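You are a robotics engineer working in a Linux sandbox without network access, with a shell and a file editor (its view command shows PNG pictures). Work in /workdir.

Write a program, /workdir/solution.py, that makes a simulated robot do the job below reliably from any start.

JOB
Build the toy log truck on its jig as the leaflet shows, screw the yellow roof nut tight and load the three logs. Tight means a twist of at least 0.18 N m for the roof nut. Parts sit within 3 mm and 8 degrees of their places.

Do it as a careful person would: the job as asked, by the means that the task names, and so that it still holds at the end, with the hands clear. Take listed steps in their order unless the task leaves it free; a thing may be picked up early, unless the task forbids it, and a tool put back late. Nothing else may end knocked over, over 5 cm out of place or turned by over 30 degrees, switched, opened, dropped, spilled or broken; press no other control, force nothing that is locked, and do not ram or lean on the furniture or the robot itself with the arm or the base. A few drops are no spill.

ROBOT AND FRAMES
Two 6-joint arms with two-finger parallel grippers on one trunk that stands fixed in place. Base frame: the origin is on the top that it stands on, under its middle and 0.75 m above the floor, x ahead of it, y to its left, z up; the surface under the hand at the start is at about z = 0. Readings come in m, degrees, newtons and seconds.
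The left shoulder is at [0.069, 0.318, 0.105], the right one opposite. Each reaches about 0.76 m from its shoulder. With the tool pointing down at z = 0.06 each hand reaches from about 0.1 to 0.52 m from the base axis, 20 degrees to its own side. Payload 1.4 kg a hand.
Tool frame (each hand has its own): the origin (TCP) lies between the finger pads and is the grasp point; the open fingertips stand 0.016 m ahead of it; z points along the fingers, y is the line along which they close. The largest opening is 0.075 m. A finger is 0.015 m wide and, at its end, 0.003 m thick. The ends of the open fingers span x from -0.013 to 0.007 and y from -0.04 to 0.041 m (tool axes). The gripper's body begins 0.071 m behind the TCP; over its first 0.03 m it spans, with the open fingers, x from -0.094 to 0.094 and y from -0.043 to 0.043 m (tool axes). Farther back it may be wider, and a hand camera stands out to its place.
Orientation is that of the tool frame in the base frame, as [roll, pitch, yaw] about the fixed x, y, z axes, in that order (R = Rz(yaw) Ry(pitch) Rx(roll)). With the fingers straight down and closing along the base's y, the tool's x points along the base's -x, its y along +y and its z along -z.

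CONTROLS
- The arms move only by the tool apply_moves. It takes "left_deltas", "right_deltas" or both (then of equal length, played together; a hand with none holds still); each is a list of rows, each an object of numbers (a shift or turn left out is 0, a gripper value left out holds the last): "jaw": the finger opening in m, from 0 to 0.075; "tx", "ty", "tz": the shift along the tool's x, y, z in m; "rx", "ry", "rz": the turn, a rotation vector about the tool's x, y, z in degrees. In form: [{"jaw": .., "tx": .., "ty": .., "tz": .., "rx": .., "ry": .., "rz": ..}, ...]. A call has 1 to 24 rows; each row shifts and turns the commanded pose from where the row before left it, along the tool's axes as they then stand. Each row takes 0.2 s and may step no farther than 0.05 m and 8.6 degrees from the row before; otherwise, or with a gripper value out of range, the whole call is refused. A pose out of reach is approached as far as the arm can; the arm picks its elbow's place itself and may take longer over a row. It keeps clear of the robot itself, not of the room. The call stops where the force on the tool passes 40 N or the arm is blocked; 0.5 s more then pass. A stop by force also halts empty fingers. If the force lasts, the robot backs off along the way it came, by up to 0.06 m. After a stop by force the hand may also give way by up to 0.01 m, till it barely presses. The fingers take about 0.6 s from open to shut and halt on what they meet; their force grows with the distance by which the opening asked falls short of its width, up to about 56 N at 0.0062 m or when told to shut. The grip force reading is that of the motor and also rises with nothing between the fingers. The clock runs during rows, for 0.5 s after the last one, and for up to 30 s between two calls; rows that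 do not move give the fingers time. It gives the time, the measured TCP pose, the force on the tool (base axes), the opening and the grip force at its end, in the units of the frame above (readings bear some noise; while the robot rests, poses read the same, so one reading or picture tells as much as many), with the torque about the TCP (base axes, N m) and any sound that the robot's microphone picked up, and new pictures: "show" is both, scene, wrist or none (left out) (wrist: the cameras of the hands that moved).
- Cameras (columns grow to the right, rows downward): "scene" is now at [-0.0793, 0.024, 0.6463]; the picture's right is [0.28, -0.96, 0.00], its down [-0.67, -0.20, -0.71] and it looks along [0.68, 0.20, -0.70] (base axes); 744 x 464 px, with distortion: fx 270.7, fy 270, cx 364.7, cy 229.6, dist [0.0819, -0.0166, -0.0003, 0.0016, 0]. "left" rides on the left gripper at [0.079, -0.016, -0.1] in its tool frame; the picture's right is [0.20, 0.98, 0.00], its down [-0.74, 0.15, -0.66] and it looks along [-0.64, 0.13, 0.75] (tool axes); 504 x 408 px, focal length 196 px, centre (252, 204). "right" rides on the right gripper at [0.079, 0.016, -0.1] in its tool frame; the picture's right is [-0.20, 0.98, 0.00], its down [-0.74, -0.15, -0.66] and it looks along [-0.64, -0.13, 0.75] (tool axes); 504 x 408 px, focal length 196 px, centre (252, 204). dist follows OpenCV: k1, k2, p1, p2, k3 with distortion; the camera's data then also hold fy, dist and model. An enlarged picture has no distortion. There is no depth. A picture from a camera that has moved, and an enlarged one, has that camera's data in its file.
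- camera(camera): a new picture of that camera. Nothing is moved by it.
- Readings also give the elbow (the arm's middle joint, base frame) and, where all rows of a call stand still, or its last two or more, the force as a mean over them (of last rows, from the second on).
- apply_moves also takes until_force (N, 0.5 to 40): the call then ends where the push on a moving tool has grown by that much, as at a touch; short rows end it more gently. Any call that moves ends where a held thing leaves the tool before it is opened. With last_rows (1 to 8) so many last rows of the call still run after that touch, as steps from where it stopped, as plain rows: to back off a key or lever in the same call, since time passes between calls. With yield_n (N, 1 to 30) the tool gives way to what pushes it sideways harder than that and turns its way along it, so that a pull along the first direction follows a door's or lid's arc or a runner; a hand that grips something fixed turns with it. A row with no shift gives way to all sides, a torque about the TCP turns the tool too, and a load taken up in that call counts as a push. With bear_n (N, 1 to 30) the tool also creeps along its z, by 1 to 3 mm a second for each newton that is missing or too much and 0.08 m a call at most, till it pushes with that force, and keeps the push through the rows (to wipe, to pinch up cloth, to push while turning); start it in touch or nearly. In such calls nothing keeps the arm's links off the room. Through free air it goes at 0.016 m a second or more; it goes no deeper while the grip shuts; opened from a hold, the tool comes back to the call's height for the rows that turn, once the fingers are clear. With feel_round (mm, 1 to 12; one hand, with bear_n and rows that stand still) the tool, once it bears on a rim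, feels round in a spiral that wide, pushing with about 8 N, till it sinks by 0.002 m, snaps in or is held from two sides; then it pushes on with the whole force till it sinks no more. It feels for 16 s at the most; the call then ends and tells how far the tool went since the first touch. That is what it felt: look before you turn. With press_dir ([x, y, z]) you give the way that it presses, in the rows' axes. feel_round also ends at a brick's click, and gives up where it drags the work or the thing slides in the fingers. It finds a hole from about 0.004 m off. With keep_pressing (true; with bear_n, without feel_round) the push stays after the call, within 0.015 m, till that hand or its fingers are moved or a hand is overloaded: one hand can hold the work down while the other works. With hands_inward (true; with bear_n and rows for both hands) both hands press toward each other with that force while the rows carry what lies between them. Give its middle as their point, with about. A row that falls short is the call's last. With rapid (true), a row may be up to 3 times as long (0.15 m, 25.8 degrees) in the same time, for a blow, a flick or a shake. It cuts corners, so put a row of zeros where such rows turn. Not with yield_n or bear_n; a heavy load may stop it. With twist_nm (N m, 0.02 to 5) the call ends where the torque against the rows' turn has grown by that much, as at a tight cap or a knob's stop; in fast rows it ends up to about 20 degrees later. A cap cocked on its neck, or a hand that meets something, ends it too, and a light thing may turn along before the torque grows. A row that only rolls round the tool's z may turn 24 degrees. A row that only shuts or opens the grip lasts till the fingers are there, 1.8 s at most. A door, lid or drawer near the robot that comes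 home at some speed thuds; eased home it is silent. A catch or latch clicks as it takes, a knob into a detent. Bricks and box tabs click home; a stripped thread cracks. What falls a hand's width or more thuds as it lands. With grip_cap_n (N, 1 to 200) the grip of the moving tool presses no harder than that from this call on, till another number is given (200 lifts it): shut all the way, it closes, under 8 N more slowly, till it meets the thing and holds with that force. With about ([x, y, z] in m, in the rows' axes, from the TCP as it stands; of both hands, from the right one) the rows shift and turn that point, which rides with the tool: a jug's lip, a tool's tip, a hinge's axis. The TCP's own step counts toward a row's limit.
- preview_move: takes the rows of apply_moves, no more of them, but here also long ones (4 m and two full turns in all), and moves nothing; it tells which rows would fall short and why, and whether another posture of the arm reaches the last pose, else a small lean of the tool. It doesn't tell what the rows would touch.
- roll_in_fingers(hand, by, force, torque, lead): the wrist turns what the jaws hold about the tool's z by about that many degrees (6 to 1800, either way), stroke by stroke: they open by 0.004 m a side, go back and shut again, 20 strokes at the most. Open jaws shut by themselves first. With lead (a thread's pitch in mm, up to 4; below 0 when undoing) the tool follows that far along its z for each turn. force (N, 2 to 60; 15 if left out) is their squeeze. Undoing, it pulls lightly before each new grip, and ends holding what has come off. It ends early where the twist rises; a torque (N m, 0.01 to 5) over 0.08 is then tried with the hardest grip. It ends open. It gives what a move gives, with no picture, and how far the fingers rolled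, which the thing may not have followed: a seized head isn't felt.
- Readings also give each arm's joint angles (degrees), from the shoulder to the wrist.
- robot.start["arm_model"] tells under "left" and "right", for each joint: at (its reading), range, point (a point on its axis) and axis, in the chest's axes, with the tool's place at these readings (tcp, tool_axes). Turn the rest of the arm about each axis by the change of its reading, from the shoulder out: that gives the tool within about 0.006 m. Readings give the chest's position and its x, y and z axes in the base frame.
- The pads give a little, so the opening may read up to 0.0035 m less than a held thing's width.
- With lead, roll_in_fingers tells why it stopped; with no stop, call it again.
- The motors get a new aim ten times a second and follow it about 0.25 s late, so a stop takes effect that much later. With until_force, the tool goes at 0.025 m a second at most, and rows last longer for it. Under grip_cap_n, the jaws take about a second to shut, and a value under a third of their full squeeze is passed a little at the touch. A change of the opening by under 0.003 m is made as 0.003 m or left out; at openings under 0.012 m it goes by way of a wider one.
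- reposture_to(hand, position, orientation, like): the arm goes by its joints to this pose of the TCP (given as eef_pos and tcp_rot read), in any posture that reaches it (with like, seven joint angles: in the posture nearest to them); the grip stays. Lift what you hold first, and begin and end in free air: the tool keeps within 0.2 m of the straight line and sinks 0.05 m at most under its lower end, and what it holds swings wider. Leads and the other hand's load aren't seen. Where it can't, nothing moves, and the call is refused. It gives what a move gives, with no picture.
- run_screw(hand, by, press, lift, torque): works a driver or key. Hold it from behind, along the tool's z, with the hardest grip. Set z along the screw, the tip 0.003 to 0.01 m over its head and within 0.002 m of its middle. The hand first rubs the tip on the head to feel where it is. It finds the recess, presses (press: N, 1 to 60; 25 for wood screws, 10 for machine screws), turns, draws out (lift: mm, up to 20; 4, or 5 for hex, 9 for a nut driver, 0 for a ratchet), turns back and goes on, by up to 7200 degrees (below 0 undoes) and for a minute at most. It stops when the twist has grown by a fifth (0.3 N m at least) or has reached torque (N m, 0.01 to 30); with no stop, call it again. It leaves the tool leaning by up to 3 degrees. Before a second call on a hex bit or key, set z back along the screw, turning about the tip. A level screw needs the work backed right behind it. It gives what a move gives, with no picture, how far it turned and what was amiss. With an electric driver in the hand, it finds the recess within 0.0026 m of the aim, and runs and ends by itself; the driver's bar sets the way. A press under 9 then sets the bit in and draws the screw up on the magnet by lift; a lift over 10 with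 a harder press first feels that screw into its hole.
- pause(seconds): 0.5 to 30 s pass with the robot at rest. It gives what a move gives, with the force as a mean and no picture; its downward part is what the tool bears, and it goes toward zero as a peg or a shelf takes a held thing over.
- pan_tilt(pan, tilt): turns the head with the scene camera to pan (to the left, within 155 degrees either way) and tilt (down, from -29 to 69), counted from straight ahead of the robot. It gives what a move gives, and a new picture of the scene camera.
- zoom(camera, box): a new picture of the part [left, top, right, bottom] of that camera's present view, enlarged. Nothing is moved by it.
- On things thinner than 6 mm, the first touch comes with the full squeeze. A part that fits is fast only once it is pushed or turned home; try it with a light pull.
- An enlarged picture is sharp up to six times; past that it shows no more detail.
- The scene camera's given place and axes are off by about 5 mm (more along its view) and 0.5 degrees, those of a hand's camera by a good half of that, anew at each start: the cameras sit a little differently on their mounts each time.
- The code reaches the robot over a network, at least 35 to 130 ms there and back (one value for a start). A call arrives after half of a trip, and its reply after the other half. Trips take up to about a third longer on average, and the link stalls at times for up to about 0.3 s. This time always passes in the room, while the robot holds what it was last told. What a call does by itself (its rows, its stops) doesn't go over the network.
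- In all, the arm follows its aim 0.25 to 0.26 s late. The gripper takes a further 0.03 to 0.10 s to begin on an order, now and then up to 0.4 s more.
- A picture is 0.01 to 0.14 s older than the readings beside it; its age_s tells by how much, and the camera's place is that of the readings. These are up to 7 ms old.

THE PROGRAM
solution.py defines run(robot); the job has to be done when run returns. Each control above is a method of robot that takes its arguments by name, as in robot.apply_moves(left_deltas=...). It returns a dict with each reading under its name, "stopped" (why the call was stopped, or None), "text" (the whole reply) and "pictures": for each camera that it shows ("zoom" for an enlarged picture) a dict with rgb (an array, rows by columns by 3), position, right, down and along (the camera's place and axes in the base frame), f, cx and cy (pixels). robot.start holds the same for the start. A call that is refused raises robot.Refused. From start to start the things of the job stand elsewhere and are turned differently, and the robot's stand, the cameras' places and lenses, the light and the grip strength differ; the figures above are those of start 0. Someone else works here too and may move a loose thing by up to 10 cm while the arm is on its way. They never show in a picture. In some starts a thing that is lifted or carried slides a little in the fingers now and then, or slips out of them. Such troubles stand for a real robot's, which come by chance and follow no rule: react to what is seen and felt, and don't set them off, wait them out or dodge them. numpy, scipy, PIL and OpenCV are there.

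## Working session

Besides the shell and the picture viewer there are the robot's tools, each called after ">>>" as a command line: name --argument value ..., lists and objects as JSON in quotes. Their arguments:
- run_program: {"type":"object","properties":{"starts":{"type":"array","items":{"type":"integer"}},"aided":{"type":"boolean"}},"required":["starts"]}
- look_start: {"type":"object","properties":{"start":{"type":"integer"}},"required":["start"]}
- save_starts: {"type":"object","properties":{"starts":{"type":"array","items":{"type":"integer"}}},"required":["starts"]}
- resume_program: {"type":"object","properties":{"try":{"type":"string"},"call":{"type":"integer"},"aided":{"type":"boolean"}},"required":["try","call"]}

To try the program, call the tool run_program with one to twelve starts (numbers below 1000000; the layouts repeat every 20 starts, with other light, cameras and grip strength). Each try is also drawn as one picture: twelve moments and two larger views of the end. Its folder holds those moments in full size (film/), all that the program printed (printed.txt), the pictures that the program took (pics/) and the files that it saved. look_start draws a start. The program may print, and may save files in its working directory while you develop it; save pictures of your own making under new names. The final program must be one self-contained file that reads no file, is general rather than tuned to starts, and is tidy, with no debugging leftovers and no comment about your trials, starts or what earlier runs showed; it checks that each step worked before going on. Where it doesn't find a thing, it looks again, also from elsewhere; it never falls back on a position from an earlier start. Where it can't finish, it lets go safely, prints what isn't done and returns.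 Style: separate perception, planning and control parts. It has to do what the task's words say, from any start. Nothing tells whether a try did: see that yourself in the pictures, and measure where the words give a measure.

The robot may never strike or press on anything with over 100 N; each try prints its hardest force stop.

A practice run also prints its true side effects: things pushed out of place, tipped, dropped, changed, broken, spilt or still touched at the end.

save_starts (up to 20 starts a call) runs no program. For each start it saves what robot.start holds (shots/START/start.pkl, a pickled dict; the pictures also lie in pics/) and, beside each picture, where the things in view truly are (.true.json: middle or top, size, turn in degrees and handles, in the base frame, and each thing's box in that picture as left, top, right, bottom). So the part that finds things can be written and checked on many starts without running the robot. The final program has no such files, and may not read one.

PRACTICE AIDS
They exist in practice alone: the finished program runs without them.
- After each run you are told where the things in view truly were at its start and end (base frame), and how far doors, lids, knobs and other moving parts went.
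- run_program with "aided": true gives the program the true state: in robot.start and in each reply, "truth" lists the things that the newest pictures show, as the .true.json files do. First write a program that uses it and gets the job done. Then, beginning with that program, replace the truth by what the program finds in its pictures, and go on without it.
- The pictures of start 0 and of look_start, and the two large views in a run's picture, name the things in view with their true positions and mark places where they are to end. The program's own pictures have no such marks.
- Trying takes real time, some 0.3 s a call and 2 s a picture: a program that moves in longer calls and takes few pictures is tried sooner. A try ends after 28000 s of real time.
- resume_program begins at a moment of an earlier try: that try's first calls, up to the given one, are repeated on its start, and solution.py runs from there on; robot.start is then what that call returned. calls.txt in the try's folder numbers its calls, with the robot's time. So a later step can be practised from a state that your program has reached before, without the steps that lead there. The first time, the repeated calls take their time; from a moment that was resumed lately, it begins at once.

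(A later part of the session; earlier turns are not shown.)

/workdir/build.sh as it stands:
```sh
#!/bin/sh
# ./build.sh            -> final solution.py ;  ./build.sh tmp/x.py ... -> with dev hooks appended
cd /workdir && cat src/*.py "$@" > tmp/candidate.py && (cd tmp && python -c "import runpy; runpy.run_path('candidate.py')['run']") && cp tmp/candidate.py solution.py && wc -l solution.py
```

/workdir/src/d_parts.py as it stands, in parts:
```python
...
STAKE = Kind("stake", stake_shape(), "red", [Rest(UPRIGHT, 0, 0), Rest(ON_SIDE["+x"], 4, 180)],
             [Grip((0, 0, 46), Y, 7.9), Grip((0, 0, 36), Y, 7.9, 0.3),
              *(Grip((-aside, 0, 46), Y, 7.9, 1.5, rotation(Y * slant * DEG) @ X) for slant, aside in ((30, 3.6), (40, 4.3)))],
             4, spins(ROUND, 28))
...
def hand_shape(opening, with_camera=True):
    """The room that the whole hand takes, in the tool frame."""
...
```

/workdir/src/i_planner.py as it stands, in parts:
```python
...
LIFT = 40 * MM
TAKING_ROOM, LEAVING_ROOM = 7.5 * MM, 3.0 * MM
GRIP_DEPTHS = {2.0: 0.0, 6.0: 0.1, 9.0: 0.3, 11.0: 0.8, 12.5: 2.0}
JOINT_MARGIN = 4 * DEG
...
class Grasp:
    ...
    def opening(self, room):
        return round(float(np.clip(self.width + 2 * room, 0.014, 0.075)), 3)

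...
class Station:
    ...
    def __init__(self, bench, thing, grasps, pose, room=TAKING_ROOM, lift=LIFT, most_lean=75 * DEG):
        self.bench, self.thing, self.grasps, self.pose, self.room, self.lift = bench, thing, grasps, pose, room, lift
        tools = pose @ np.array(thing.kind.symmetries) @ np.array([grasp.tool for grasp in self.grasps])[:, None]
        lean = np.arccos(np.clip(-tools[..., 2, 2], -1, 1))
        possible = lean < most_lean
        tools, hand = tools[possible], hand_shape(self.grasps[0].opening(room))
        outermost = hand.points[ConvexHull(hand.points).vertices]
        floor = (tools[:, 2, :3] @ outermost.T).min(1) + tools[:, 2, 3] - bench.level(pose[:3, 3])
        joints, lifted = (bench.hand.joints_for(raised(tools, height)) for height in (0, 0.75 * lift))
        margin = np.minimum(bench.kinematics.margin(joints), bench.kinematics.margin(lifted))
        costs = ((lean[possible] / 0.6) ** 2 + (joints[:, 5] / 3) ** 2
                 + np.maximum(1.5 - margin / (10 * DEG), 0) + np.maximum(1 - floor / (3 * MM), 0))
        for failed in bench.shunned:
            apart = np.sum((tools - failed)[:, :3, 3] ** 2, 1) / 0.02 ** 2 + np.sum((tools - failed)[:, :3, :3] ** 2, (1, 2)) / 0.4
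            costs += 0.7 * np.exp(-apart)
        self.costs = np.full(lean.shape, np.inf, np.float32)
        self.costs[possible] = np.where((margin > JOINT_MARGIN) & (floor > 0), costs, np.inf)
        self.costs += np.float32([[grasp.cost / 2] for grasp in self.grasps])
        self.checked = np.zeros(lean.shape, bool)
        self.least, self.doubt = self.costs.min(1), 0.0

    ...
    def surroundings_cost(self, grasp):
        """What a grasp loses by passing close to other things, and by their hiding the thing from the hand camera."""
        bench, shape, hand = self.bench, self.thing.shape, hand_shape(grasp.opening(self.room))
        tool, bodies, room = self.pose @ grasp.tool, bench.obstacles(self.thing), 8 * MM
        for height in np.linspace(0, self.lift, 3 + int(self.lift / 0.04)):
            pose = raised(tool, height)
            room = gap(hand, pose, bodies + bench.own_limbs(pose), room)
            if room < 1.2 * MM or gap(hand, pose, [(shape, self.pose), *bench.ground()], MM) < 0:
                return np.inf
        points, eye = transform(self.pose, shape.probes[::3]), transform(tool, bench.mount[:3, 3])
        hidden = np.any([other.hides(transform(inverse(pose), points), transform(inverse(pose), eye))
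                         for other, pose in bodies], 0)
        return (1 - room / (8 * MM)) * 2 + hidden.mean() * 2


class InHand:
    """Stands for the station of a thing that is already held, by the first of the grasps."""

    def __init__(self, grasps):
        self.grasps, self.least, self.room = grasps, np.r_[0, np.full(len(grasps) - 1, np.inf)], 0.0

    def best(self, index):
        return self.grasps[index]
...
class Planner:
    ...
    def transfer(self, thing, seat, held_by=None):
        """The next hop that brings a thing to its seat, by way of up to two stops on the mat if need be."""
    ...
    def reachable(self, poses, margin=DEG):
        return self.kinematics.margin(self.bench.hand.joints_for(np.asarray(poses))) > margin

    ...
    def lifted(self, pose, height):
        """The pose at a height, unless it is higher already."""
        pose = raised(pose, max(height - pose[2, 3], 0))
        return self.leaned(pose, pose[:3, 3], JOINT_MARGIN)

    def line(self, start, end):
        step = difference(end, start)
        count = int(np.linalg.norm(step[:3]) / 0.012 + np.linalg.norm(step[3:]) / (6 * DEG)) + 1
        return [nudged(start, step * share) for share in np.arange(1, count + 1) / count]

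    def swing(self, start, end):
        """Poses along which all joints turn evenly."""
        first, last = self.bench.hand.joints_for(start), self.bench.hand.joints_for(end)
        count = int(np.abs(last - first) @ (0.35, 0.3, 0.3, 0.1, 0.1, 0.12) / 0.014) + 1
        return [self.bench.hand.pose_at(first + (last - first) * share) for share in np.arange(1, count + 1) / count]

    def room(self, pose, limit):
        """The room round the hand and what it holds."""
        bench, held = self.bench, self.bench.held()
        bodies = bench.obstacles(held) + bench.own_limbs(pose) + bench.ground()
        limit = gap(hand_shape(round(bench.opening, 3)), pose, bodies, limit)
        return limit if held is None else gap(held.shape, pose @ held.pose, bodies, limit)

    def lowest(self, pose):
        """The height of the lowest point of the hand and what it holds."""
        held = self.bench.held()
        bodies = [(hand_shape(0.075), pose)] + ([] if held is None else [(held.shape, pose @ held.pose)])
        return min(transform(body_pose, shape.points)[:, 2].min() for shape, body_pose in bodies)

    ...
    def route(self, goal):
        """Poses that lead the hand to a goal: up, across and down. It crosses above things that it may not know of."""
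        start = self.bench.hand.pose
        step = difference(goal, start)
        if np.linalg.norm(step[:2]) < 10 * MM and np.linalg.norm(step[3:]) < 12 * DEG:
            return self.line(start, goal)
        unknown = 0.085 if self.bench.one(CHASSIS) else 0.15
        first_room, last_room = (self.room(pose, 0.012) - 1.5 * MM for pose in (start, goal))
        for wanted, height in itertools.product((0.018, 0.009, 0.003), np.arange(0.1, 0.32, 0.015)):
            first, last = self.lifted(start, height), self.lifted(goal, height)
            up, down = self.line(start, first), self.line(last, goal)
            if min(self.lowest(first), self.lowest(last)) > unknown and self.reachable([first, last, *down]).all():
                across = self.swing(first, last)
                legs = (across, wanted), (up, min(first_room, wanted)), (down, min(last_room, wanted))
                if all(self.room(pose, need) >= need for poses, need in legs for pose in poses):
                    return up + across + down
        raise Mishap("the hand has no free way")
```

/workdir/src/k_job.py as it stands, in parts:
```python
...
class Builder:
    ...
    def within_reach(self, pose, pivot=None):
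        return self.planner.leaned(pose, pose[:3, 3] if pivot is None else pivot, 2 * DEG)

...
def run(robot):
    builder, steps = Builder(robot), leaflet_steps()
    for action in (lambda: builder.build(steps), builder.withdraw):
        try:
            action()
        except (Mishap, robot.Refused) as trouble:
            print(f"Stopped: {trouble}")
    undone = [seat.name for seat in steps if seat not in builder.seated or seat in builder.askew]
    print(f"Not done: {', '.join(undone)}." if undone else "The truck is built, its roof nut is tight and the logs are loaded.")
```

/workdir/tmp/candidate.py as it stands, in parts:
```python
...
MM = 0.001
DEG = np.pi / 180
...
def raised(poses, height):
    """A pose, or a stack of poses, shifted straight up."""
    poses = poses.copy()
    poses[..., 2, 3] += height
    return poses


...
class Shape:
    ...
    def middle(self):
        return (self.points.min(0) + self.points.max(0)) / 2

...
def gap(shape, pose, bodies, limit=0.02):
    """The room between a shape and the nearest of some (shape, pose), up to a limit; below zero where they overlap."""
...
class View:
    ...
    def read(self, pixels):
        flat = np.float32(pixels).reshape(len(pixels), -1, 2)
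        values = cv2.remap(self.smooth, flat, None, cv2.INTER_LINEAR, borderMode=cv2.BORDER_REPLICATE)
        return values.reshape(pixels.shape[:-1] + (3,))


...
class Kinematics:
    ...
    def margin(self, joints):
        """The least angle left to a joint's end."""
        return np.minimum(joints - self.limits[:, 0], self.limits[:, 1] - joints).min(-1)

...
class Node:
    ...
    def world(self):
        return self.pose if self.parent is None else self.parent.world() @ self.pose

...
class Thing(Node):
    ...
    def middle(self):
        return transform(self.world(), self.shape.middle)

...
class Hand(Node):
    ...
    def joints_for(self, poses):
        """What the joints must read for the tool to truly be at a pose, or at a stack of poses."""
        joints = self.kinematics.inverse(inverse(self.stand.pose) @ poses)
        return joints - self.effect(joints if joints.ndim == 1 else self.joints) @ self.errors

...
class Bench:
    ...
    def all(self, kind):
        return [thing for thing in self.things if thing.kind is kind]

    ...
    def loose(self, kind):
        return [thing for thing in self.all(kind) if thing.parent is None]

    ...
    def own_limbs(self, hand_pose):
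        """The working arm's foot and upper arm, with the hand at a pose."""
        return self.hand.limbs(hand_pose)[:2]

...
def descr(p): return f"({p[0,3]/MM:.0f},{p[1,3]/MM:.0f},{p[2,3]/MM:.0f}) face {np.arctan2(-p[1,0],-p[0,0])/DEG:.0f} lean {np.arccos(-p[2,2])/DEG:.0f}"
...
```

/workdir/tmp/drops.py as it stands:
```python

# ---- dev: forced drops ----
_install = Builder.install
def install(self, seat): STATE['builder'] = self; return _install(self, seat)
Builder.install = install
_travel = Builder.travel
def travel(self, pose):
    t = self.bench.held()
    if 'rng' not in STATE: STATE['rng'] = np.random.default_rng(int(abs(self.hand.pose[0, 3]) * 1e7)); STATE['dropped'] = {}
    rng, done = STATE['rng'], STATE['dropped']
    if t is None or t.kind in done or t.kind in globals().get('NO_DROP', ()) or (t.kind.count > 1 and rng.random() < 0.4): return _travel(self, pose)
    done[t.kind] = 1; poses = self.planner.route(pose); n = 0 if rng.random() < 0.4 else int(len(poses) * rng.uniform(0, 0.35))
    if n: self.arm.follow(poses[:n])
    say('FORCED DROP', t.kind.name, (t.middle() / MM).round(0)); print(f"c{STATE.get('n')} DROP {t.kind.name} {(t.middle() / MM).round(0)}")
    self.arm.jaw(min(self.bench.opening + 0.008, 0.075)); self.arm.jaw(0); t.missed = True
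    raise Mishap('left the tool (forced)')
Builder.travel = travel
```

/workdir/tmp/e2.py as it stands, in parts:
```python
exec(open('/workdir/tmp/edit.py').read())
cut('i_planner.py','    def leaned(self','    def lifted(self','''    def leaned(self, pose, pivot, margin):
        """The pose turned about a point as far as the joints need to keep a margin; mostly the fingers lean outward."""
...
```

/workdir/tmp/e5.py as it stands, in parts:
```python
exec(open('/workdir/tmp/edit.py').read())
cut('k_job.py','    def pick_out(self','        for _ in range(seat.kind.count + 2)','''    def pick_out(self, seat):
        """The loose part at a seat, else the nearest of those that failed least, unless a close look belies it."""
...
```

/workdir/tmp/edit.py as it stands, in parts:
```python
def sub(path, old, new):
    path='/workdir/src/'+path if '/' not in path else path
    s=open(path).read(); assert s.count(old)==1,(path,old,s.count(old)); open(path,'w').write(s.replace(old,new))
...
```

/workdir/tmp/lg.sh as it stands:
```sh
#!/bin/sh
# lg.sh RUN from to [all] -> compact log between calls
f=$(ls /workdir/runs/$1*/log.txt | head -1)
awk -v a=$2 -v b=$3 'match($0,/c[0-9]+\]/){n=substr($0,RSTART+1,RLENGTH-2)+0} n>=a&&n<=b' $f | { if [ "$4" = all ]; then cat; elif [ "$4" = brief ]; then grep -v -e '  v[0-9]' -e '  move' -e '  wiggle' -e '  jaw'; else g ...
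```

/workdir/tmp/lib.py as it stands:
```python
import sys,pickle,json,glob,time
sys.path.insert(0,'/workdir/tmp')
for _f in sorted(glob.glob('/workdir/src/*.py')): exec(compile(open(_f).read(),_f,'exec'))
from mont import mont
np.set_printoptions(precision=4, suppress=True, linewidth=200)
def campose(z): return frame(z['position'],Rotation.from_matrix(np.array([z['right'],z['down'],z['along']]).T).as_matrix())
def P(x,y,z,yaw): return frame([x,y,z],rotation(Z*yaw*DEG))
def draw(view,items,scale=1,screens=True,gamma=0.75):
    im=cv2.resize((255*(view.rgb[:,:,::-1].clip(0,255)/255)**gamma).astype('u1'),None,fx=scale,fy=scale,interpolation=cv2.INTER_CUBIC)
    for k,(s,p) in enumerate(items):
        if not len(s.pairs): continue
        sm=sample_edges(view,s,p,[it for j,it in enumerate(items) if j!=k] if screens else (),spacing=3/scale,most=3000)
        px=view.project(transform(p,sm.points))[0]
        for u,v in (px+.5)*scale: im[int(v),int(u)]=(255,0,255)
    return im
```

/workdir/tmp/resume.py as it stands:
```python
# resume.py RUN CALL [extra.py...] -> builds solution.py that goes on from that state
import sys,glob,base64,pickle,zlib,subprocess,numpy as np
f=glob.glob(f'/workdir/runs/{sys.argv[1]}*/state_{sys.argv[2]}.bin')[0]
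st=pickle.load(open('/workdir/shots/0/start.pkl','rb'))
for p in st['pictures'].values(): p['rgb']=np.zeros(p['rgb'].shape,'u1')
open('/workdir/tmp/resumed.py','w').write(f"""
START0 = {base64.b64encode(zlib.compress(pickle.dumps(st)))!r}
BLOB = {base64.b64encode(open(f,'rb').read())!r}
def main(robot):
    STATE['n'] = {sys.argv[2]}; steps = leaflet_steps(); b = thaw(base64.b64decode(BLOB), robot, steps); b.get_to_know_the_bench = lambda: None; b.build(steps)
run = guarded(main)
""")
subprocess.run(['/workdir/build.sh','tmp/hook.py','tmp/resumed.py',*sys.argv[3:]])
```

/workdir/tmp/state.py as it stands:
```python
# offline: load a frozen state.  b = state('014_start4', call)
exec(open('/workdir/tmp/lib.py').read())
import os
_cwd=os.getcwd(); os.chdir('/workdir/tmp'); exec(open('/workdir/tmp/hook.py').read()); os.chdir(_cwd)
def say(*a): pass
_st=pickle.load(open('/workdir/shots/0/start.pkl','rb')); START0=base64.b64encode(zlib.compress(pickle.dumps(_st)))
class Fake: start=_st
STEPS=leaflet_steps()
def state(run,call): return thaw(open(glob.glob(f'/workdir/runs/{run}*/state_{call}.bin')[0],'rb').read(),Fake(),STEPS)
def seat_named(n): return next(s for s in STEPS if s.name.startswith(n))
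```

```bash
cd /workdir; W=170 sh tmp/lg.sh 033_start40 543 575 all | grep -v "jaw\|  move" | cut -c1-150 | head -40; W=170 sh tmp/lg.sh 033_start47 564 582 all | grep -v "jaw" | cut -c1-150 | head -40
```

```text
c544] move 4 (235,383,216) face 29 lean 16 miss [-0.9,-0.5,-1.0,0.1,0.3,-0.2] F [-2.0,-3.3,-5.3] Mz 0.1 
c544] forget roof nut [238. 385. 166.] True
c544] ===== roof nut cpu 163 wall 884
c548] v293 scene f582 deck 0.85/132 d0,0.0; stake 0.96/99 d0,0.0; log 0.65/78 d0,0.0; wheel 0.69/80 d0,0.0; wheel 0.68/74 d0,0.0
c548] v294 scene f670 deck 0.87/151 d0,0.0; stake 0.95/114 d0,0.0; wheel 0.62/87 d0,0.0; log 0.65/90 d0,0.0; wheel 0.64/92 d0,0.0
c548] v295 scene f813 deck 0.88/184 d0,0.0; wheel 0.66/107 d0,0.0; wheel 0.66/110 d0,0.0; stake 0.98/101 d0,0.0; hood 0.72/97 d0,0.0
c548] v296 scene f956 deck 0.91/158 d0,0.0; wheel 0.71/133 d0,0.0; wheel 0.69/124 d0,0.0; cab 0.93/86 d0,0.0; roof 0.86/78 d0,0.0
c548] found roof nut [238. 385. 22.] [-0. 0. 1.]
c549] v297 scene f2048 wheel 0.68/218 d0,0.0; wheel 0.70/214 d0,0.0; deck 0.85/192 d0,0.0; cab 0.83/138 d0,0.0; chass 0.57/45 d0,0.0; roof 0.90/68 d0.
c549] examine scene True yaw -3
c549] plan (234,383,31) face 27 lean 10 -> (333,296,146) face 20 lean 10 direct w 29 cost 0.8
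c551] move 14 (234,383,72) face 27 lean 10 miss [-0.4,0.3,-1.1,0.2,0.4,-0.2] F [-0.5,0.5,0.7] 
c552] v298 left f196 wheel 0.79/144 d0.5,0.1; cab 0.90/140 d0.2,0.1; deck 0.81/139 d0.2,0.2; roof 0.72/80 d0.3,0.1; wheel 0.63/84 d0.4,0.1; roof 0.01/
c553] v299 left f679 wheel 0.70/145 d0.2,0.0; roof 0.01/105 d0,0.0; wheel 0.70/60 d0.1,0.0
c553] forget roof nut [238. 385. 22.] True
c553] examine left False yaw -3
c553] MISHAP in take the roof nut lies otherwise than it seemed
c553] RECOVER True
c555] move 4 (232,382,111) face 27 lean 9 miss [1.4,1.0,0.4,0.1,-0.3,0.2] F [-4.6,-2.2,-4.7] 
c555] ===== roof nut cpu 168 wall 897
c559] v300 scene f582 stake 0.96/99 d0,0.0; deck 0.81/92 d0,0.0; log 0.65/78 d0,0.0; wheel 0.68/74 d0,0.0; log 0.69/73 d0,0.0
c559] v301 scene f670 stake 0.96/114 d0,0.0; deck 0.84/105 d0,0.0; wheel 0.60/86 d0,0.0; log 0.65/90 d0,0.0; log 0.67/84 d0,0.0
c559] v302 scene f813 deck 0.85/126 d0,0.0; wheel 0.66/105 d0,0.0; stake 0.98/101 d0,0.0; hood 0.71/97 d0,0.0; wheel 0.72/96 d0,0.0
c559] v303 scene f956 wheel 0.70/122 d0,0.0; cab 0.93/86 d0,0.0; deck 0.87/92 d0,0.0; roof 0.84/78 d0,0.0; wheel 0.72/68 d0,0.0
c559] found roof nut [252. 462. 25.] [-0.78 0.63 0. ]
c560] v304 scene f2046 wheel 0.69/248 d0,0.0; wheel 0.76/127 d0,0.0; deck 0.94/114 d0,0.0; roof 0.78/23 d0.3,1.9
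c560] examine scene True yaw 141
c560] plan (251,464,35) face 139 lean 30 -> (461,306,33) face 60 lean 30 STOP w 29 cost 0.3
c562] move 47 (249,464,75) face 138 lean 30 miss [1.9,0,0,-0.7,0.2,0.7] F [0.1,-0.6,0.8] 
c563] v305 left f196 deck 0.92/168 d2.1,0.5; wheel 0.59/94 d0.1,0.0; wheel 0.52/80 d0.1,0.0; wheel 0.57/25 d0.5,0.2; roof 0.15/26 d0.2,0.4
c563] JUMP [3.9,3.7,-0.5,-0.1,0,-3.3]
c564] v306 left f685 roof 0.39/91 d0.2,0.4; wheel 0.58/56 d0.2,0.0
c564] forget roof nut [256. 467. 25.] False
c564] found roof nut [258. 465. 22.] [-0. -0. 1.]
c564] examine left False yaw -71
c564] MISHAP in take the roof nut lies otherwise than it seemed
c564] RECOVER 0
c566] move 4 (249,463,113) face 139 lean 30 miss [0.7,1.3,0.9,0.5,-0.1,0] F [0.3,-1.0,-0.9] 
c566] ===== roof nut cpu 173 wall 912
c567] v307 scene f2048 wheel 0.69/247 d0,0.0; deck 0.97/273 d0,0.0; wheel 0.68/254 d0,0.0; roof 0.90/65 d0.2,0.4; cab 0.98/22 d0,0.0
c565] move 4 (184,158,182) face 6 lean 24 miss [0.8,0.7,0.1,0,-0.1,0.1] F [-0.7,1.5,-2.3] 
c565] forget roof nut [190. 159. 136.] True
c565] ===== roof nut cpu 161 wall 940
c569] v298 scene f567 stake 0.96/96 d0,0.0; log 0.66/76 d0,0.0; log 0.67/71 d0,0.0; log 0.75/68 d0.1,0.0; wheel 0.69/31 d0,0.0
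c569] v299 scene f674 stake 0.95/115 d0,0.0; log 0.56/90 d0,0.0; log 0.70/85 d0,0.0; log 0.68/80 d0,0.0; exhau 0.90/32 d0.1,0.2
c569] v300 scene f811 stake 0.95/108 d0,0.0; wheel 0.77/41 d0,0.0; stake 0.74/27 d0.1,0.8; log 0.53/17 d0,0.0
c569] v301 scene f951 wheel 0.77/50 d0,0.0; deck 0.83/24 d0,0.0; mat 0.76/54 d0,0.0
c569] found roof nut [121. 148. 14.] [-0.65 -0.76 -0. ]
c570] v302 scene f2016 roof 0.69/81 d0.1,1.1; stake 0.64/56 d0,0.0; mat 0.64/91 d0,0.0
c570] examine scene True yaw 59
c570] plan (123,148,24) face -133 lean 22 -> (425,563,32) face -0 lean 40 STOP w 29 cost 0.3
c572] move 50 (122,147,65) face -133 lean 22 miss [0.4,1.2,-1.0,0.7,0.2,-0.1] F [-3.3,2.8,-0.5] Mz 0.1 
c573] v303 left f196 stake 0.73/97 d4.0,0.5; log 0.65/79 d1.2,0.2; roof 0.54/43 d1.0,0.1; stake 0.77/44 d0.6,1.9; mat 0.84/25 d0.5,0.1
c574] v304 left f685 roof 0.42/150 d0.9,0.3
c574] examine left True yaw 18
c574] MISHAP in take the roof nut lies otherwise than it seemed
c574] RECOVER True
c576] move 4 (122,148,103) face -133 lean 22 miss [-0.1,0.7,0,-0.1,-0.2,0] F [0.4,-0.7,-1.2] 
c576] ===== roof nut cpu 165 wall 955
c577] v305 scene f2017 
c577] examine scene True yaw 18
c577] plan (122,151,24) face 50 lean 30 -> (425,562,33) face -0 lean 30 STOP w 29 cost 0.3
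c578] MISHAP in travel the hand has no free way
c578] RECOVER 0
c580] move 4 (120,148,144) face -129 lean 12 miss [1.5,0.4,0.5,-0.3,-0.2,-0.1] F [1.8,0,-0.9] 
c580] ===== roof nut cpu 167 wall 961
c581] v306 scene f2017 
c581] examine scene True yaw 18
c581] plan (126,155,21) face -130 lean 30 -> (425,564,36) face -66 lean 31 STOP w 29 cost 0.3
```

```bash
cd /workdir; python tmp/resume.py 033_start41 826
```

```text
2602 solution.py
```

>>> resume_program --try "033_start41" --call 826

```text
start 41: the program ran to its end; ended at 1395 s after 403 calls; force stops 0; side effects: none; picture: runs/035_start41/film.png
truly, at the start (base frame, m): wheel set middle [0.262, 0.529, 0.035], turned -90.0 degrees; wheel set middle [0.262, 0.614, 0.035], turned -90.0 degrees; wheel set middle [0.262, 0.699, 0.035], turned -90.0 degrees; truck deck middle [0.37, 0.661, 0.019], turned 87.0 degrees; truck cab middle [0.441, 0.37, 0.043], turned -1.0 degrees; truck hood middle [0.486, 0.44, 0.025], turned -5.0 degrees; cab roof middle [0.492, 0.645, 0.019], turned -11.0 degrees; exhaust stack middle [0.462, 0.129, 0.033], turned 177.0 degrees; load stake middle [0.247, 0.08, 0.039], turned -90.0 degrees; load stake middle [0.297, 0.08, 0.039], turned -90.0 degrees; load stake middle [0.347, 0.08, 0.039], turned -90.0 degrees; load stake middle [0.397, 0.08, 0.039], turned -90.0 degrees; toy log middle [0.267, -0.032, 0.02], turned -151.0 degrees; toy log middle [0.337, -0.032, 0.02], turned -150.0 degrees; toy log middle [0.407, -0.032, 0.02], turned -148.0 degrees; roof nut middle [0.271, 0.184, 0.022], turned -90.0 degrees
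truly, at the end (base frame, m): wheel set middle [0.346, 0.425, 0.036], turned -92.0 degrees; wheel set middle [0.345, 0.365, 0.036], turned -92.0 degrees; wheel set middle [0.341, 0.24, 0.036], turned 88.0 degrees; truck deck middle [0.343, 0.331, 0.051], turned -92.0 degrees; truck cab middle [0.342, 0.29, 0.091], turned -89.0 degrees; truck hood middle [0.34, 0.233, 0.073], turned -91.0 degrees; cab roof middle [0.342, 0.29, 0.118], turned -89.0 degrees; exhaust stack middle [0.34, 0.24, 0.097], turned -162.0 degrees; load stake middle [0.324, 0.436, 0.074], turned 103.0 degrees; load stake middle [0.368, 0.351, 0.074], turned -3.0 degrees; load stake middle [0.321, 0.352, 0.074], turned -34.0 degrees; load stake middle [0.371, 0.435, 0.074], turned -36.0 degrees; toy log middle [0.336, 0.394, 0.068], turned -2.0 degrees; toy log middle [0.345, 0.394, 0.083], turned 178.0 degrees; roof nut middle [0.342, 0.29, 0.137], turned 36.0 degrees; truck chassis middle [0.343, 0.332, 0.08], turned -92.0 degrees
c828 stake 1: the hand has no free way
c870 stake 2: the stake cannot be gripped where it is
c924 stake 3: the hand has no free way
c966 stake 4: the hand has no free way
c970 stake 4: the hand has no free way
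c974 stake 4: the hand has no free way
c978 stake 4: the hand has no free way
c982 stake 4: the hand has no free way
c986 stake 4: the hand has no free way
c990 stake 4: the hand has no free way
cpu 177s wall 1741s calls 1229 pics 211
```

```bash
cd /workdir; grep -n "plan\|MISHAP\|=====\|CHECK\|gate\|taken\|found" runs/035_start41/log.txt | cut -c1-160 | sed 's/^[0-9]*://' | head -70; ls runs/035_start41/state_* | sed 's/.*_//; s/.bin//' | sort -n | tr '\n' ' '
```

```text
[   0.0 c826] ===== stake 1 cpu 1 wall 1075
[   0.0 c827] plan  (217,138,29) face -48 lean 40 -> (357,361,99) face 118 lean 50 direct w 8 cost 3.5
[ 922.0 c828] MISHAP in travel the hand has no free way
[ 928.6 c830] ===== stake 1 cpu 6 wall 1085
[ 928.6 c831] plan  (293,78,58) face -49 lean 1 -> (363,349,93) face 38 lean 0 direct w 8 cost 0.0
[ 942.7 c846] taken [0.7, 0.1, 0.6, -0.0, -0.0, 0.0]
[ 947.8 c850] gate 0.0134
[ 963.1 c869] CHECK True stake 1 [0.1, -0.3, -0.0, 0.0, 0.0, 0.0]
[ 963.1 c869] ===== stake 2 cpu 14 wall 1137
[ 963.1 c870] MISHAP in transfer the stake cannot be gripped where it is
[ 970.7 c875] ===== stake 2 cpu 15 wall 1145
[ 970.7 c876] plan  (343,78,59) face -59 lean 0 -> (318,350,93) face -2 lean 0 direct w 8 cost 0.0
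[ 984.6 c891] taken [-0.3, 0.2, -0.6, -0.2, 0.1, -0.0]
[ 989.8 c895] gate 0.0134
[1007.0 c918] CHECK True stake 2 [0.4, -0.0, 0.0, 0.0, -0.0, 0.0]
[1007.0 c918] ===== stake 3 cpu 23 wall 1199
[1007.0 c922] found stake [400.  78.  39.] [0. 0. 1.]
[1007.0 c923] plan  (216,138,29) face -48 lean 40 -> (358,444,99) face 128 lean 50 direct w 8 cost 3.5
[1010.8 c924] MISHAP in travel the hand has no free way
[1021.1 c926] ===== stake 3 cpu 33 wall 1218
[1021.1 c927] plan  (393,78,58) face -40 lean 11 -> (366,433,93) face 18 lean 10 direct w 8 cost 0.0
[1035.5 c941] taken [-1.3, 0.2, -1.0, -0.1, -0.8, 0.0]
[1039.8 c945] gate 0.0134
[1053.9 c964] CHECK True stake 3 [-0.0, -0.2, 0.0, -0.0, 0.0, 0.0]
[1053.9 c964] ===== stake 4 cpu 39 wall 1264
[1053.9 c965] plan  (217,138,29) face -48 lean 40 -> (311,444,99) face 138 lean 50 direct w 8 cost 3.5
[1056.0 c966] MISHAP in travel the hand has no free way
[1069.6 c968] ===== stake 4 cpu 51 wall 1284
[1069.6 c969] plan  (217,138,29) face -48 lean 40 -> (311,444,99) face 138 lean 50 direct w 8 cost 3.5
[1071.0 c970] MISHAP in travel the hand has no free way
[1085.6 c972] ===== stake 4 cpu 64 wall 1306
[1085.6 c973] plan  (217,138,29) face -48 lean 40 -> (311,444,99) face 138 lean 50 direct w 8 cost 3.5
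[1087.1 c974] MISHAP in travel the hand has no free way
[1102.9 c976] ===== stake 4 cpu 78 wall 1329
[1102.9 c977] plan  (217,138,29) face -48 lean 40 -> (311,444,99) face 138 lean 50 direct w 8 cost 3.5
[1104.4 c978] MISHAP in travel the hand has no free way
[1119.6 c980] ===== stake 4 cpu 92 wall 1352
[1119.6 c981] plan  (217,138,29) face -47 lean 40 -> (311,444,99) face 138 lean 50 direct w 8 cost 3.5
[1121.2 c982] MISHAP in travel the hand has no free way
[1136.7 c984] ===== stake 4 cpu 106 wall 1376
[1136.7 c985] plan  (217,138,29) face -47 lean 40 -> (311,444,99) face 138 lean 50 direct w 8 cost 3.5
[1138.2 c986] MISHAP in travel the hand has no free way
[1153.1 c988] ===== stake 4 cpu 120 wall 1397
[1153.1 c989] plan  (217,138,29) face -47 lean 41 -> (311,444,99) face 138 lean 50 direct w 8 cost 3.5
[1154.6 c990] MISHAP in travel the hand has no free way
[1169.7 c992] ===== stake 4 cpu 133 wall 1420
[1169.7 c993] plan  (218,137,30) face -47 lean 31 -> (310,444,98) face 138 lean 60 direct w 8 cost 3.5
[1185.2 c1009] taken [1.5, -0.1, -0.4, 0.1, 0.5, 0.1]
[1195.4 c1014] gate 0.0134
[1224.7 c1056] CHECK True stake 4 [0.2, 0.4, 0.0, -0.0, 0.0, 0.0]
[1224.7 c1056] ===== log 1 cpu 142 wall 1502
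[1224.7 c1057] plan  (263,-24,30) face -91 lean 1 -> (351,381,81) face 88 lean 0 direct w 18 cost 1.3
[1248.3 c1073] taken [0.4, 0.0, 0.6, 0.0, -0.8, -0.0]
[1257.3 c1078] gate 0.04
[1287.5 c1127] CHECK True log 1 [0.5, -1.0, 0.0, 0.0, 0.0, 0.0]
[1287.5 c1127] ===== log 2 cpu 154 wall 1595
[1287.5 c1128] plan  (333,-34,31) face -90 lean 0 -> (329,392,92) face 88 lean 20 direct w 18 cost 0.8
[1307.5 c1144] taken [1.3, 0.1, -0.5, 0.0, 0.3, 0.1]
[1316.5 c1149] gate 0.04
[1338.6 c1178] CHECK True log 2 [0.5, 1.7, -0.0, -0.0, 0.0, 0.1]
[1338.6 c1178] ===== log 3 cpu 165 wall 1666
[1338.6 c1179] plan  (403,-32,31) face -90 lean 10 -> (342,390,97) face 88 lean 10 direct w 18 cost 0.8
[1358.6 c1195] taken [-1.0, 0.1, -0.9, 0.0, -0.1, 0.1]
[1367.7 c1200] gate 0.0245
[1385.5 c1224] CHECK True log 3 [0.1, 0.0, 0.0, 0.0, 0.0, 0.0]
826 830 869 875 918 926 964 968 972 976 980 984 988 992 1056 1127 1178 
```

```bash
cd /workdir; cat > tmp/e6.py <<'EOF'
exec(open('/workdir/tmp/state.py').read())
b=state('035_start41',968); pl=b.planner; bench=b.bench; seat=next(s for s in STEPS if s not in b.seated)
t=[t for t in bench.loose(STAKE)][0]; tr=pl.transfer(t,seat); bench.opening=tr.grasp.opening(tr.room)
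goal=b.within_reach(raised(t.world()@tr.grasp.tool,LIFT)); print(descr(goal),(b.hand.joints_for(goal)/DEG).round(),pl.room(goal,0.03))
for h in np.arange(0.07,0.32,0.02):
    p=pl.lifted(goal,h); hs=hand_shape(round(bench.opening,3))
    print(round(h,2),descr(p),(b.hand.joints_for(p)/DEG).round(),'room',round(pl.room(p,0.03)/MM),'limbs',[round(gap(hs,p,[l],0.05)/MM) for l in bench.own_limbs(p)],'lowest',round(pl.lowest(p)/MM))
EOF
python tmp/e6.py
```

```text
(217,138,69) face -48 lean 40 [ 43. -40. 149.  29.  86.  -1.] 0.004230319827684875
0.07 (217,138,70) face -48 lean 40 [ 43. -40. 149.  29.  86.  -1.] room 4 limbs [15, 4] lowest 52
0.09 (217,138,90) face -48 lean 40 [ 43. -40. 145.  34.  86.  -1.] room 2 limbs [15, 2] lowest 72
0.11 (217,138,110) face -48 lean 40 [ 43. -40. 140.  38.  86.  -1.] room 14 limbs [14, 14] lowest 92
0.13 (217,138,130) face -48 lean 40 [ 43. -39. 135.  43.  86.  -1.] room 19 limbs [19, 26] lowest 112
0.15 (217,138,150) face -48 lean 40 [ 43. -39. 130.  47.  86.  -1.] room 30 limbs [28, 37] lowest 132
0.17 (217,138,170) face -48 lean 40 [ 43. -37. 125.  51.  86.  -1.] room 30 limbs [40, 48] lowest 152
0.19 (217,138,190) face -48 lean 40 [ 43. -36. 120.  54.  85.  -1.] room 30 limbs [50, 50] lowest 172
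0.21 (217,138,210) face -48 lean 40 [ 43. -34. 115.  58.  85.  -1.] room 30 limbs [50, 50] lowest 192
0.23 (217,138,230) face -48 lean 40 [ 43. -32. 109.  62.  85.  -1.] room 30 limbs [50, 50] lowest 212
0.25 (217,138,250) face -48 lean 40 [ 43. -30. 103.  66.  85.  -1.] room 30 limbs [50, 50] lowest 232
0.27 (217,138,270) face -48 lean 40 [ 43. -28.  97.  70.  85.  -1.] room 30 limbs [50, 50] lowest 252
0.29 (217,138,290) face -48 lean 40 [ 43. -25.  90.  74.  85.  -1.] room 30 limbs [50, 50] lowest 272
0.31 (217,138,310) face -48 lean 40 [ 42. -22.  83.  78.  85.  -1.] room 30 limbs [50, 50] lowest 292
```

```bash
cd /workdir; cat > tmp/e7.py <<'EOF'
exec(open('/workdir/tmp/edit.py').read())
sub('i_planner.py','11.0: 0.8, 12.5: 2.0}','11.0: 0.8, 12.5: 2.0, 14.0: 3.5}')
sub('i_planner.py','itertools.product((0.018, 0.009, 0.003), np.arange','itertools.product((0.018, 0.009, 0.003, 0.0), np.arange')
sub('i_planner.py','legs = (across, wanted), (up, min(first_room, wanted)), (down, min(last_room, wanted))','legs = (down, min(last_room, wanted)), (up, min(first_room, wanted)), (across, max(wanted, 0.003))')
sub('i_planner.py','''                across = self.swing(first, last)
''','''                across = self.swing(first, last)
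''')
EOF
python tmp/e7.py; sed -n 1,30p tmp/edit.py; cat > tmp/e6.py <<'EOF'
exec(open('/workdir/tmp/state.py').read())
for run,call in (('035_start41',968),('035_start41',869),('033_start48',345)):
  b=state(run,call); pl=b.planner; bench=b.bench; seat=next(s for s in STEPS if s not in b.seated)
  t=min(bench.loose(seat.kind),key=lambda t:t.middle()[2]); t0=time.time(); tr=pl.transfer(t,seat); bench.opening=tr.grasp.opening(tr.room); t1=time.time()
  goal=b.within_reach(raised(t.world()@tr.grasp.tool,LIFT)); r=pl.route(goal); print(descr(goal),tr.grasp.cost,len(r),min(b.bench.kinematics.margin(b.hand.joints_for(p)) for p in r)/DEG,round(t1-t0,1),round(time.time()-t1,1))
EOF
python tmp/e6.py
```

```text
def sub(path, old, new):
    path='/workdir/src/'+path if '/' not in path else path
    s=open(path).read(); assert s.count(old)==1,(path,old,s.count(old)); open(path,'w').write(s.replace(old,new))
def cut(path, start, end, new):
    path='/workdir/src/'+path if '/' not in path else path
    s=open(path).read(); assert s.count(start)==1,(path,start,s.count(start)); i=s.index(start); j=s.index(end,i+1) if end else len(s); open(path,'w').write(s[:i]+new+s[j:])Traceback (most recent call last):
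  File "/workdir/tmp/e6.py", line 5, in <module>
    goal=b.within_reach(raised(t.world()@tr.grasp.tool,LIFT)); r=pl.route(goal); print(descr(goal),tr.grasp.cost,len(r),min(b.bench.kinematics.margin(b.hand.joints_for(p)) for p in r)/DEG,round(t1-t0,1),round(time.time()-t1,1))
                                                                 ~~~~~~~~^^^^^^
  File "/workdir/src/i_planner.py", line 319, in route
    raise Mishap("the hand has no free way")
Mishap: the hand has no free way
```

```bash
cd /workdir; cat > tmp/e6.py <<'EOF'
exec(open('/workdir/tmp/state.py').read())
b=state('035_start41',968); pl=b.planner; bench=b.bench; seat=next(s for s in STEPS if s not in b.seated)
t=[t for t in bench.loose(STAKE)][0]; tr=pl.transfer(t,seat); bench.opening=tr.grasp.opening(tr.room)
goal=b.within_reach(raised(t.world()@tr.grasp.tool,LIFT)); start=b.hand.pose; print(descr(goal),descr(start),pl.room(goal,0.03),pl.room(start,0.03))
for h in np.arange(0.1,0.32,0.03):
    first,last=pl.lifted(start,h),pl.lifted(goal,h); up,down,across=pl.line(start,first),pl.line(last,goal),pl.swing(first,last)
    print(round(h,2),[round(min(pl.room(p,0.03) for p in leg)/MM,1) for leg in (up,across,down)],pl.reachable([first,last,*down]).all())
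print([ (round(p[2,3]/MM),round(pl.room(p,0.03)/MM,1)) for p in down])
EOF
python tmp/e6.py
```

```text
(217,138,69) face -48 lean 40 (364,431,168) face 18 lean 10 0.004230319827684875 0.03
0.1 [30.0, np.float64(-5.5), np.float64(-2.2)] True
0.13 [30.0, np.float64(5.0), np.float64(-2.1)] True
0.16 [30.0, np.float64(13.1), np.float64(-2.8)] True
0.19 [30.0, 30.0, np.float64(-2.6)] True
0.22 [30.0, 30.0, np.float64(-2.9)] True
0.25 [30.0, 30.0, np.float64(-2.8)] True
0.28 [30.0, 30.0, np.float64(-3.0)] True
0.31 [30.0, 30.0, np.float64(-2.8)] True
[(299, 30.0), (287, 30.0), (276, 30.0), (264, 30.0), (253, 30.0), (241, 30.0), (230, 30.0), (218, 30.0), (207, 30.0), (195, 30.0), (184, 30.0), (172, 30.0), (161, 30.0), (150, 30.0), (138, np.float64(26.4)), (127, np.float64(18.9)), (115, np.float64(16.7)), (104, np.float64(9.9)), (92, np.float64(3.1)), (81, np.float64(-2.8)), (69, np.float64(4.2))]
```

```bash
cd /workdir; cat > tmp/e8.py <<'EOF'
exec(open('/workdir/tmp/edit.py').read())
sub('i_planner.py','''                return np.inf
        points, eye =''','''                return np.inf
        if not self.clears_own_arm(hand, pose):
            return np.inf
        points, eye =''')
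sub('i_planner.py','''        return (1 - room / (8 * MM)) * 2 + hidden.mean() * 2
''','''        return (1 - room / (8 * MM)) * 2 + hidden.mean() * 2

    def clears_own_arm(self, hand, pose):
        """Whether the hand can rise straight up from a pose until it is well away from the arm's foot."""
        for height in np.arange(0, 0.1, 0.008):
            room = gap(hand, raised(pose, height), self.bench.own_limbs(raised(pose, height)), 0.025)
            if not 1.2 * MM < room < 0.025:
                break
        return room > 1.2 * MM
''')
sub('i_planner.py','''        for failed in bench.shunned:
''','''        for count, failed in enumerate(bench.shunned):
''')
sub('i_planner.py','costs += 0.7 * np.exp(-apart)','costs += (0.7 + 0.3 * count) * np.exp(-apart)')
sub('k_job.py','''        except (Mishap, robot.Refused) as trouble:
            print(f"Stopped: {trouble}")''','''        except Exception as trouble:
            print(f"Stopped: {trouble}")''')
EOF
python tmp/e8.py; cat > tmp/e6.py <<'EOF'
exec(open('/workdir/tmp/state.py').read())
for run,call in (('035_start41',968),('035_start41',869),('033_start48',345)):
  b=state(run,call); pl=b.planner; bench=b.bench; seat=next(s for s in STEPS if s not in b.seated)
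  t=min(bench.loose(seat.kind),key=lambda t:t.middle()[2]); t0=time.time(); tr=pl.transfer(t,seat); bench.opening=tr.grasp.opening(tr.room); t1=time.time()
  goal=b.within_reach(raised(t.world()@tr.grasp.tool,LIFT)); r=pl.route(goal); print(descr(goal),tr.grasp.cost,len(r),min(b.bench.kinematics.margin(b.hand.joints_for(p)) for p in r)/DEG,round(t1-t0,1),round(time.time()-t1,1))
EOF
python tmp/e6.py; (timeout 500 python tmp/plan_test.py 0 1 2 3 4 5 6 7 8 9 > tmp/pt1.txt 2>&1 & timeout 500 python tmp/plan_test.py 10 11 12 13 14 15 16 17 18 19 > tmp/pt2.txt 2>&1; wait); cat tmp/pt1.txt tmp/pt2.txt | cut -c1-260
```

```text
(218,136,70) face -48 lean 30 3.5 74 9.754217579438514 0.5 1.0
(218,136,69) face -48 lean 30 3.5 78 4.8996147509131855 0.3 0.8
(433,499,85) face 67 lean 6 0.2 84 3.4071199950754867 1.4 0.9
0 stroke [-96. 112.] lean 10
1 stroke [-92. 108.] lean 10
2 stroke [-92. 108.] lean 10
3 stroke [-92. 108.] lean 10
4 stroke [-96. 108.] lean 10
5 stroke [-92. 108.] lean 10
6 stroke [-92. 108.] lean 10
7 roof nut STOP[470. 306.] face -93 lean -31 z 25 m 22 1s | stroke [-96. 112.] lean 10
8 deck STOP[467. 301.] face  97 lean 27 z 29 m 17 2s | [no roof nut]
9 stroke [-96. 112.] lean 10
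10 stroke [-92. 108.] lean 10
11 roof nut STOP[467. 301.] face  57 lean -10 z 30 m 10 1s | stroke [-92. 108.] lean 10
12 stroke [-92. 108.] lean 10
13 stroke [-92. 108.] lean 10
14 stroke [-92. 108.] lean 10
15 stroke [-96. 112.] lean 10
16 roof nut STOP[427. 567.] face -61 lean 10 z 25 m 29 1s | stroke [-92. 108.] lean 10
17 stroke [-92. 108.] lean 10
18 stroke [-92. 108.] lean 10
19 stroke [-92. 108.] lean 10
```

```bash
cd /workdir; ./build.sh tmp/hook.py tmp/drops.py
```

```text
2623 solution.py
```

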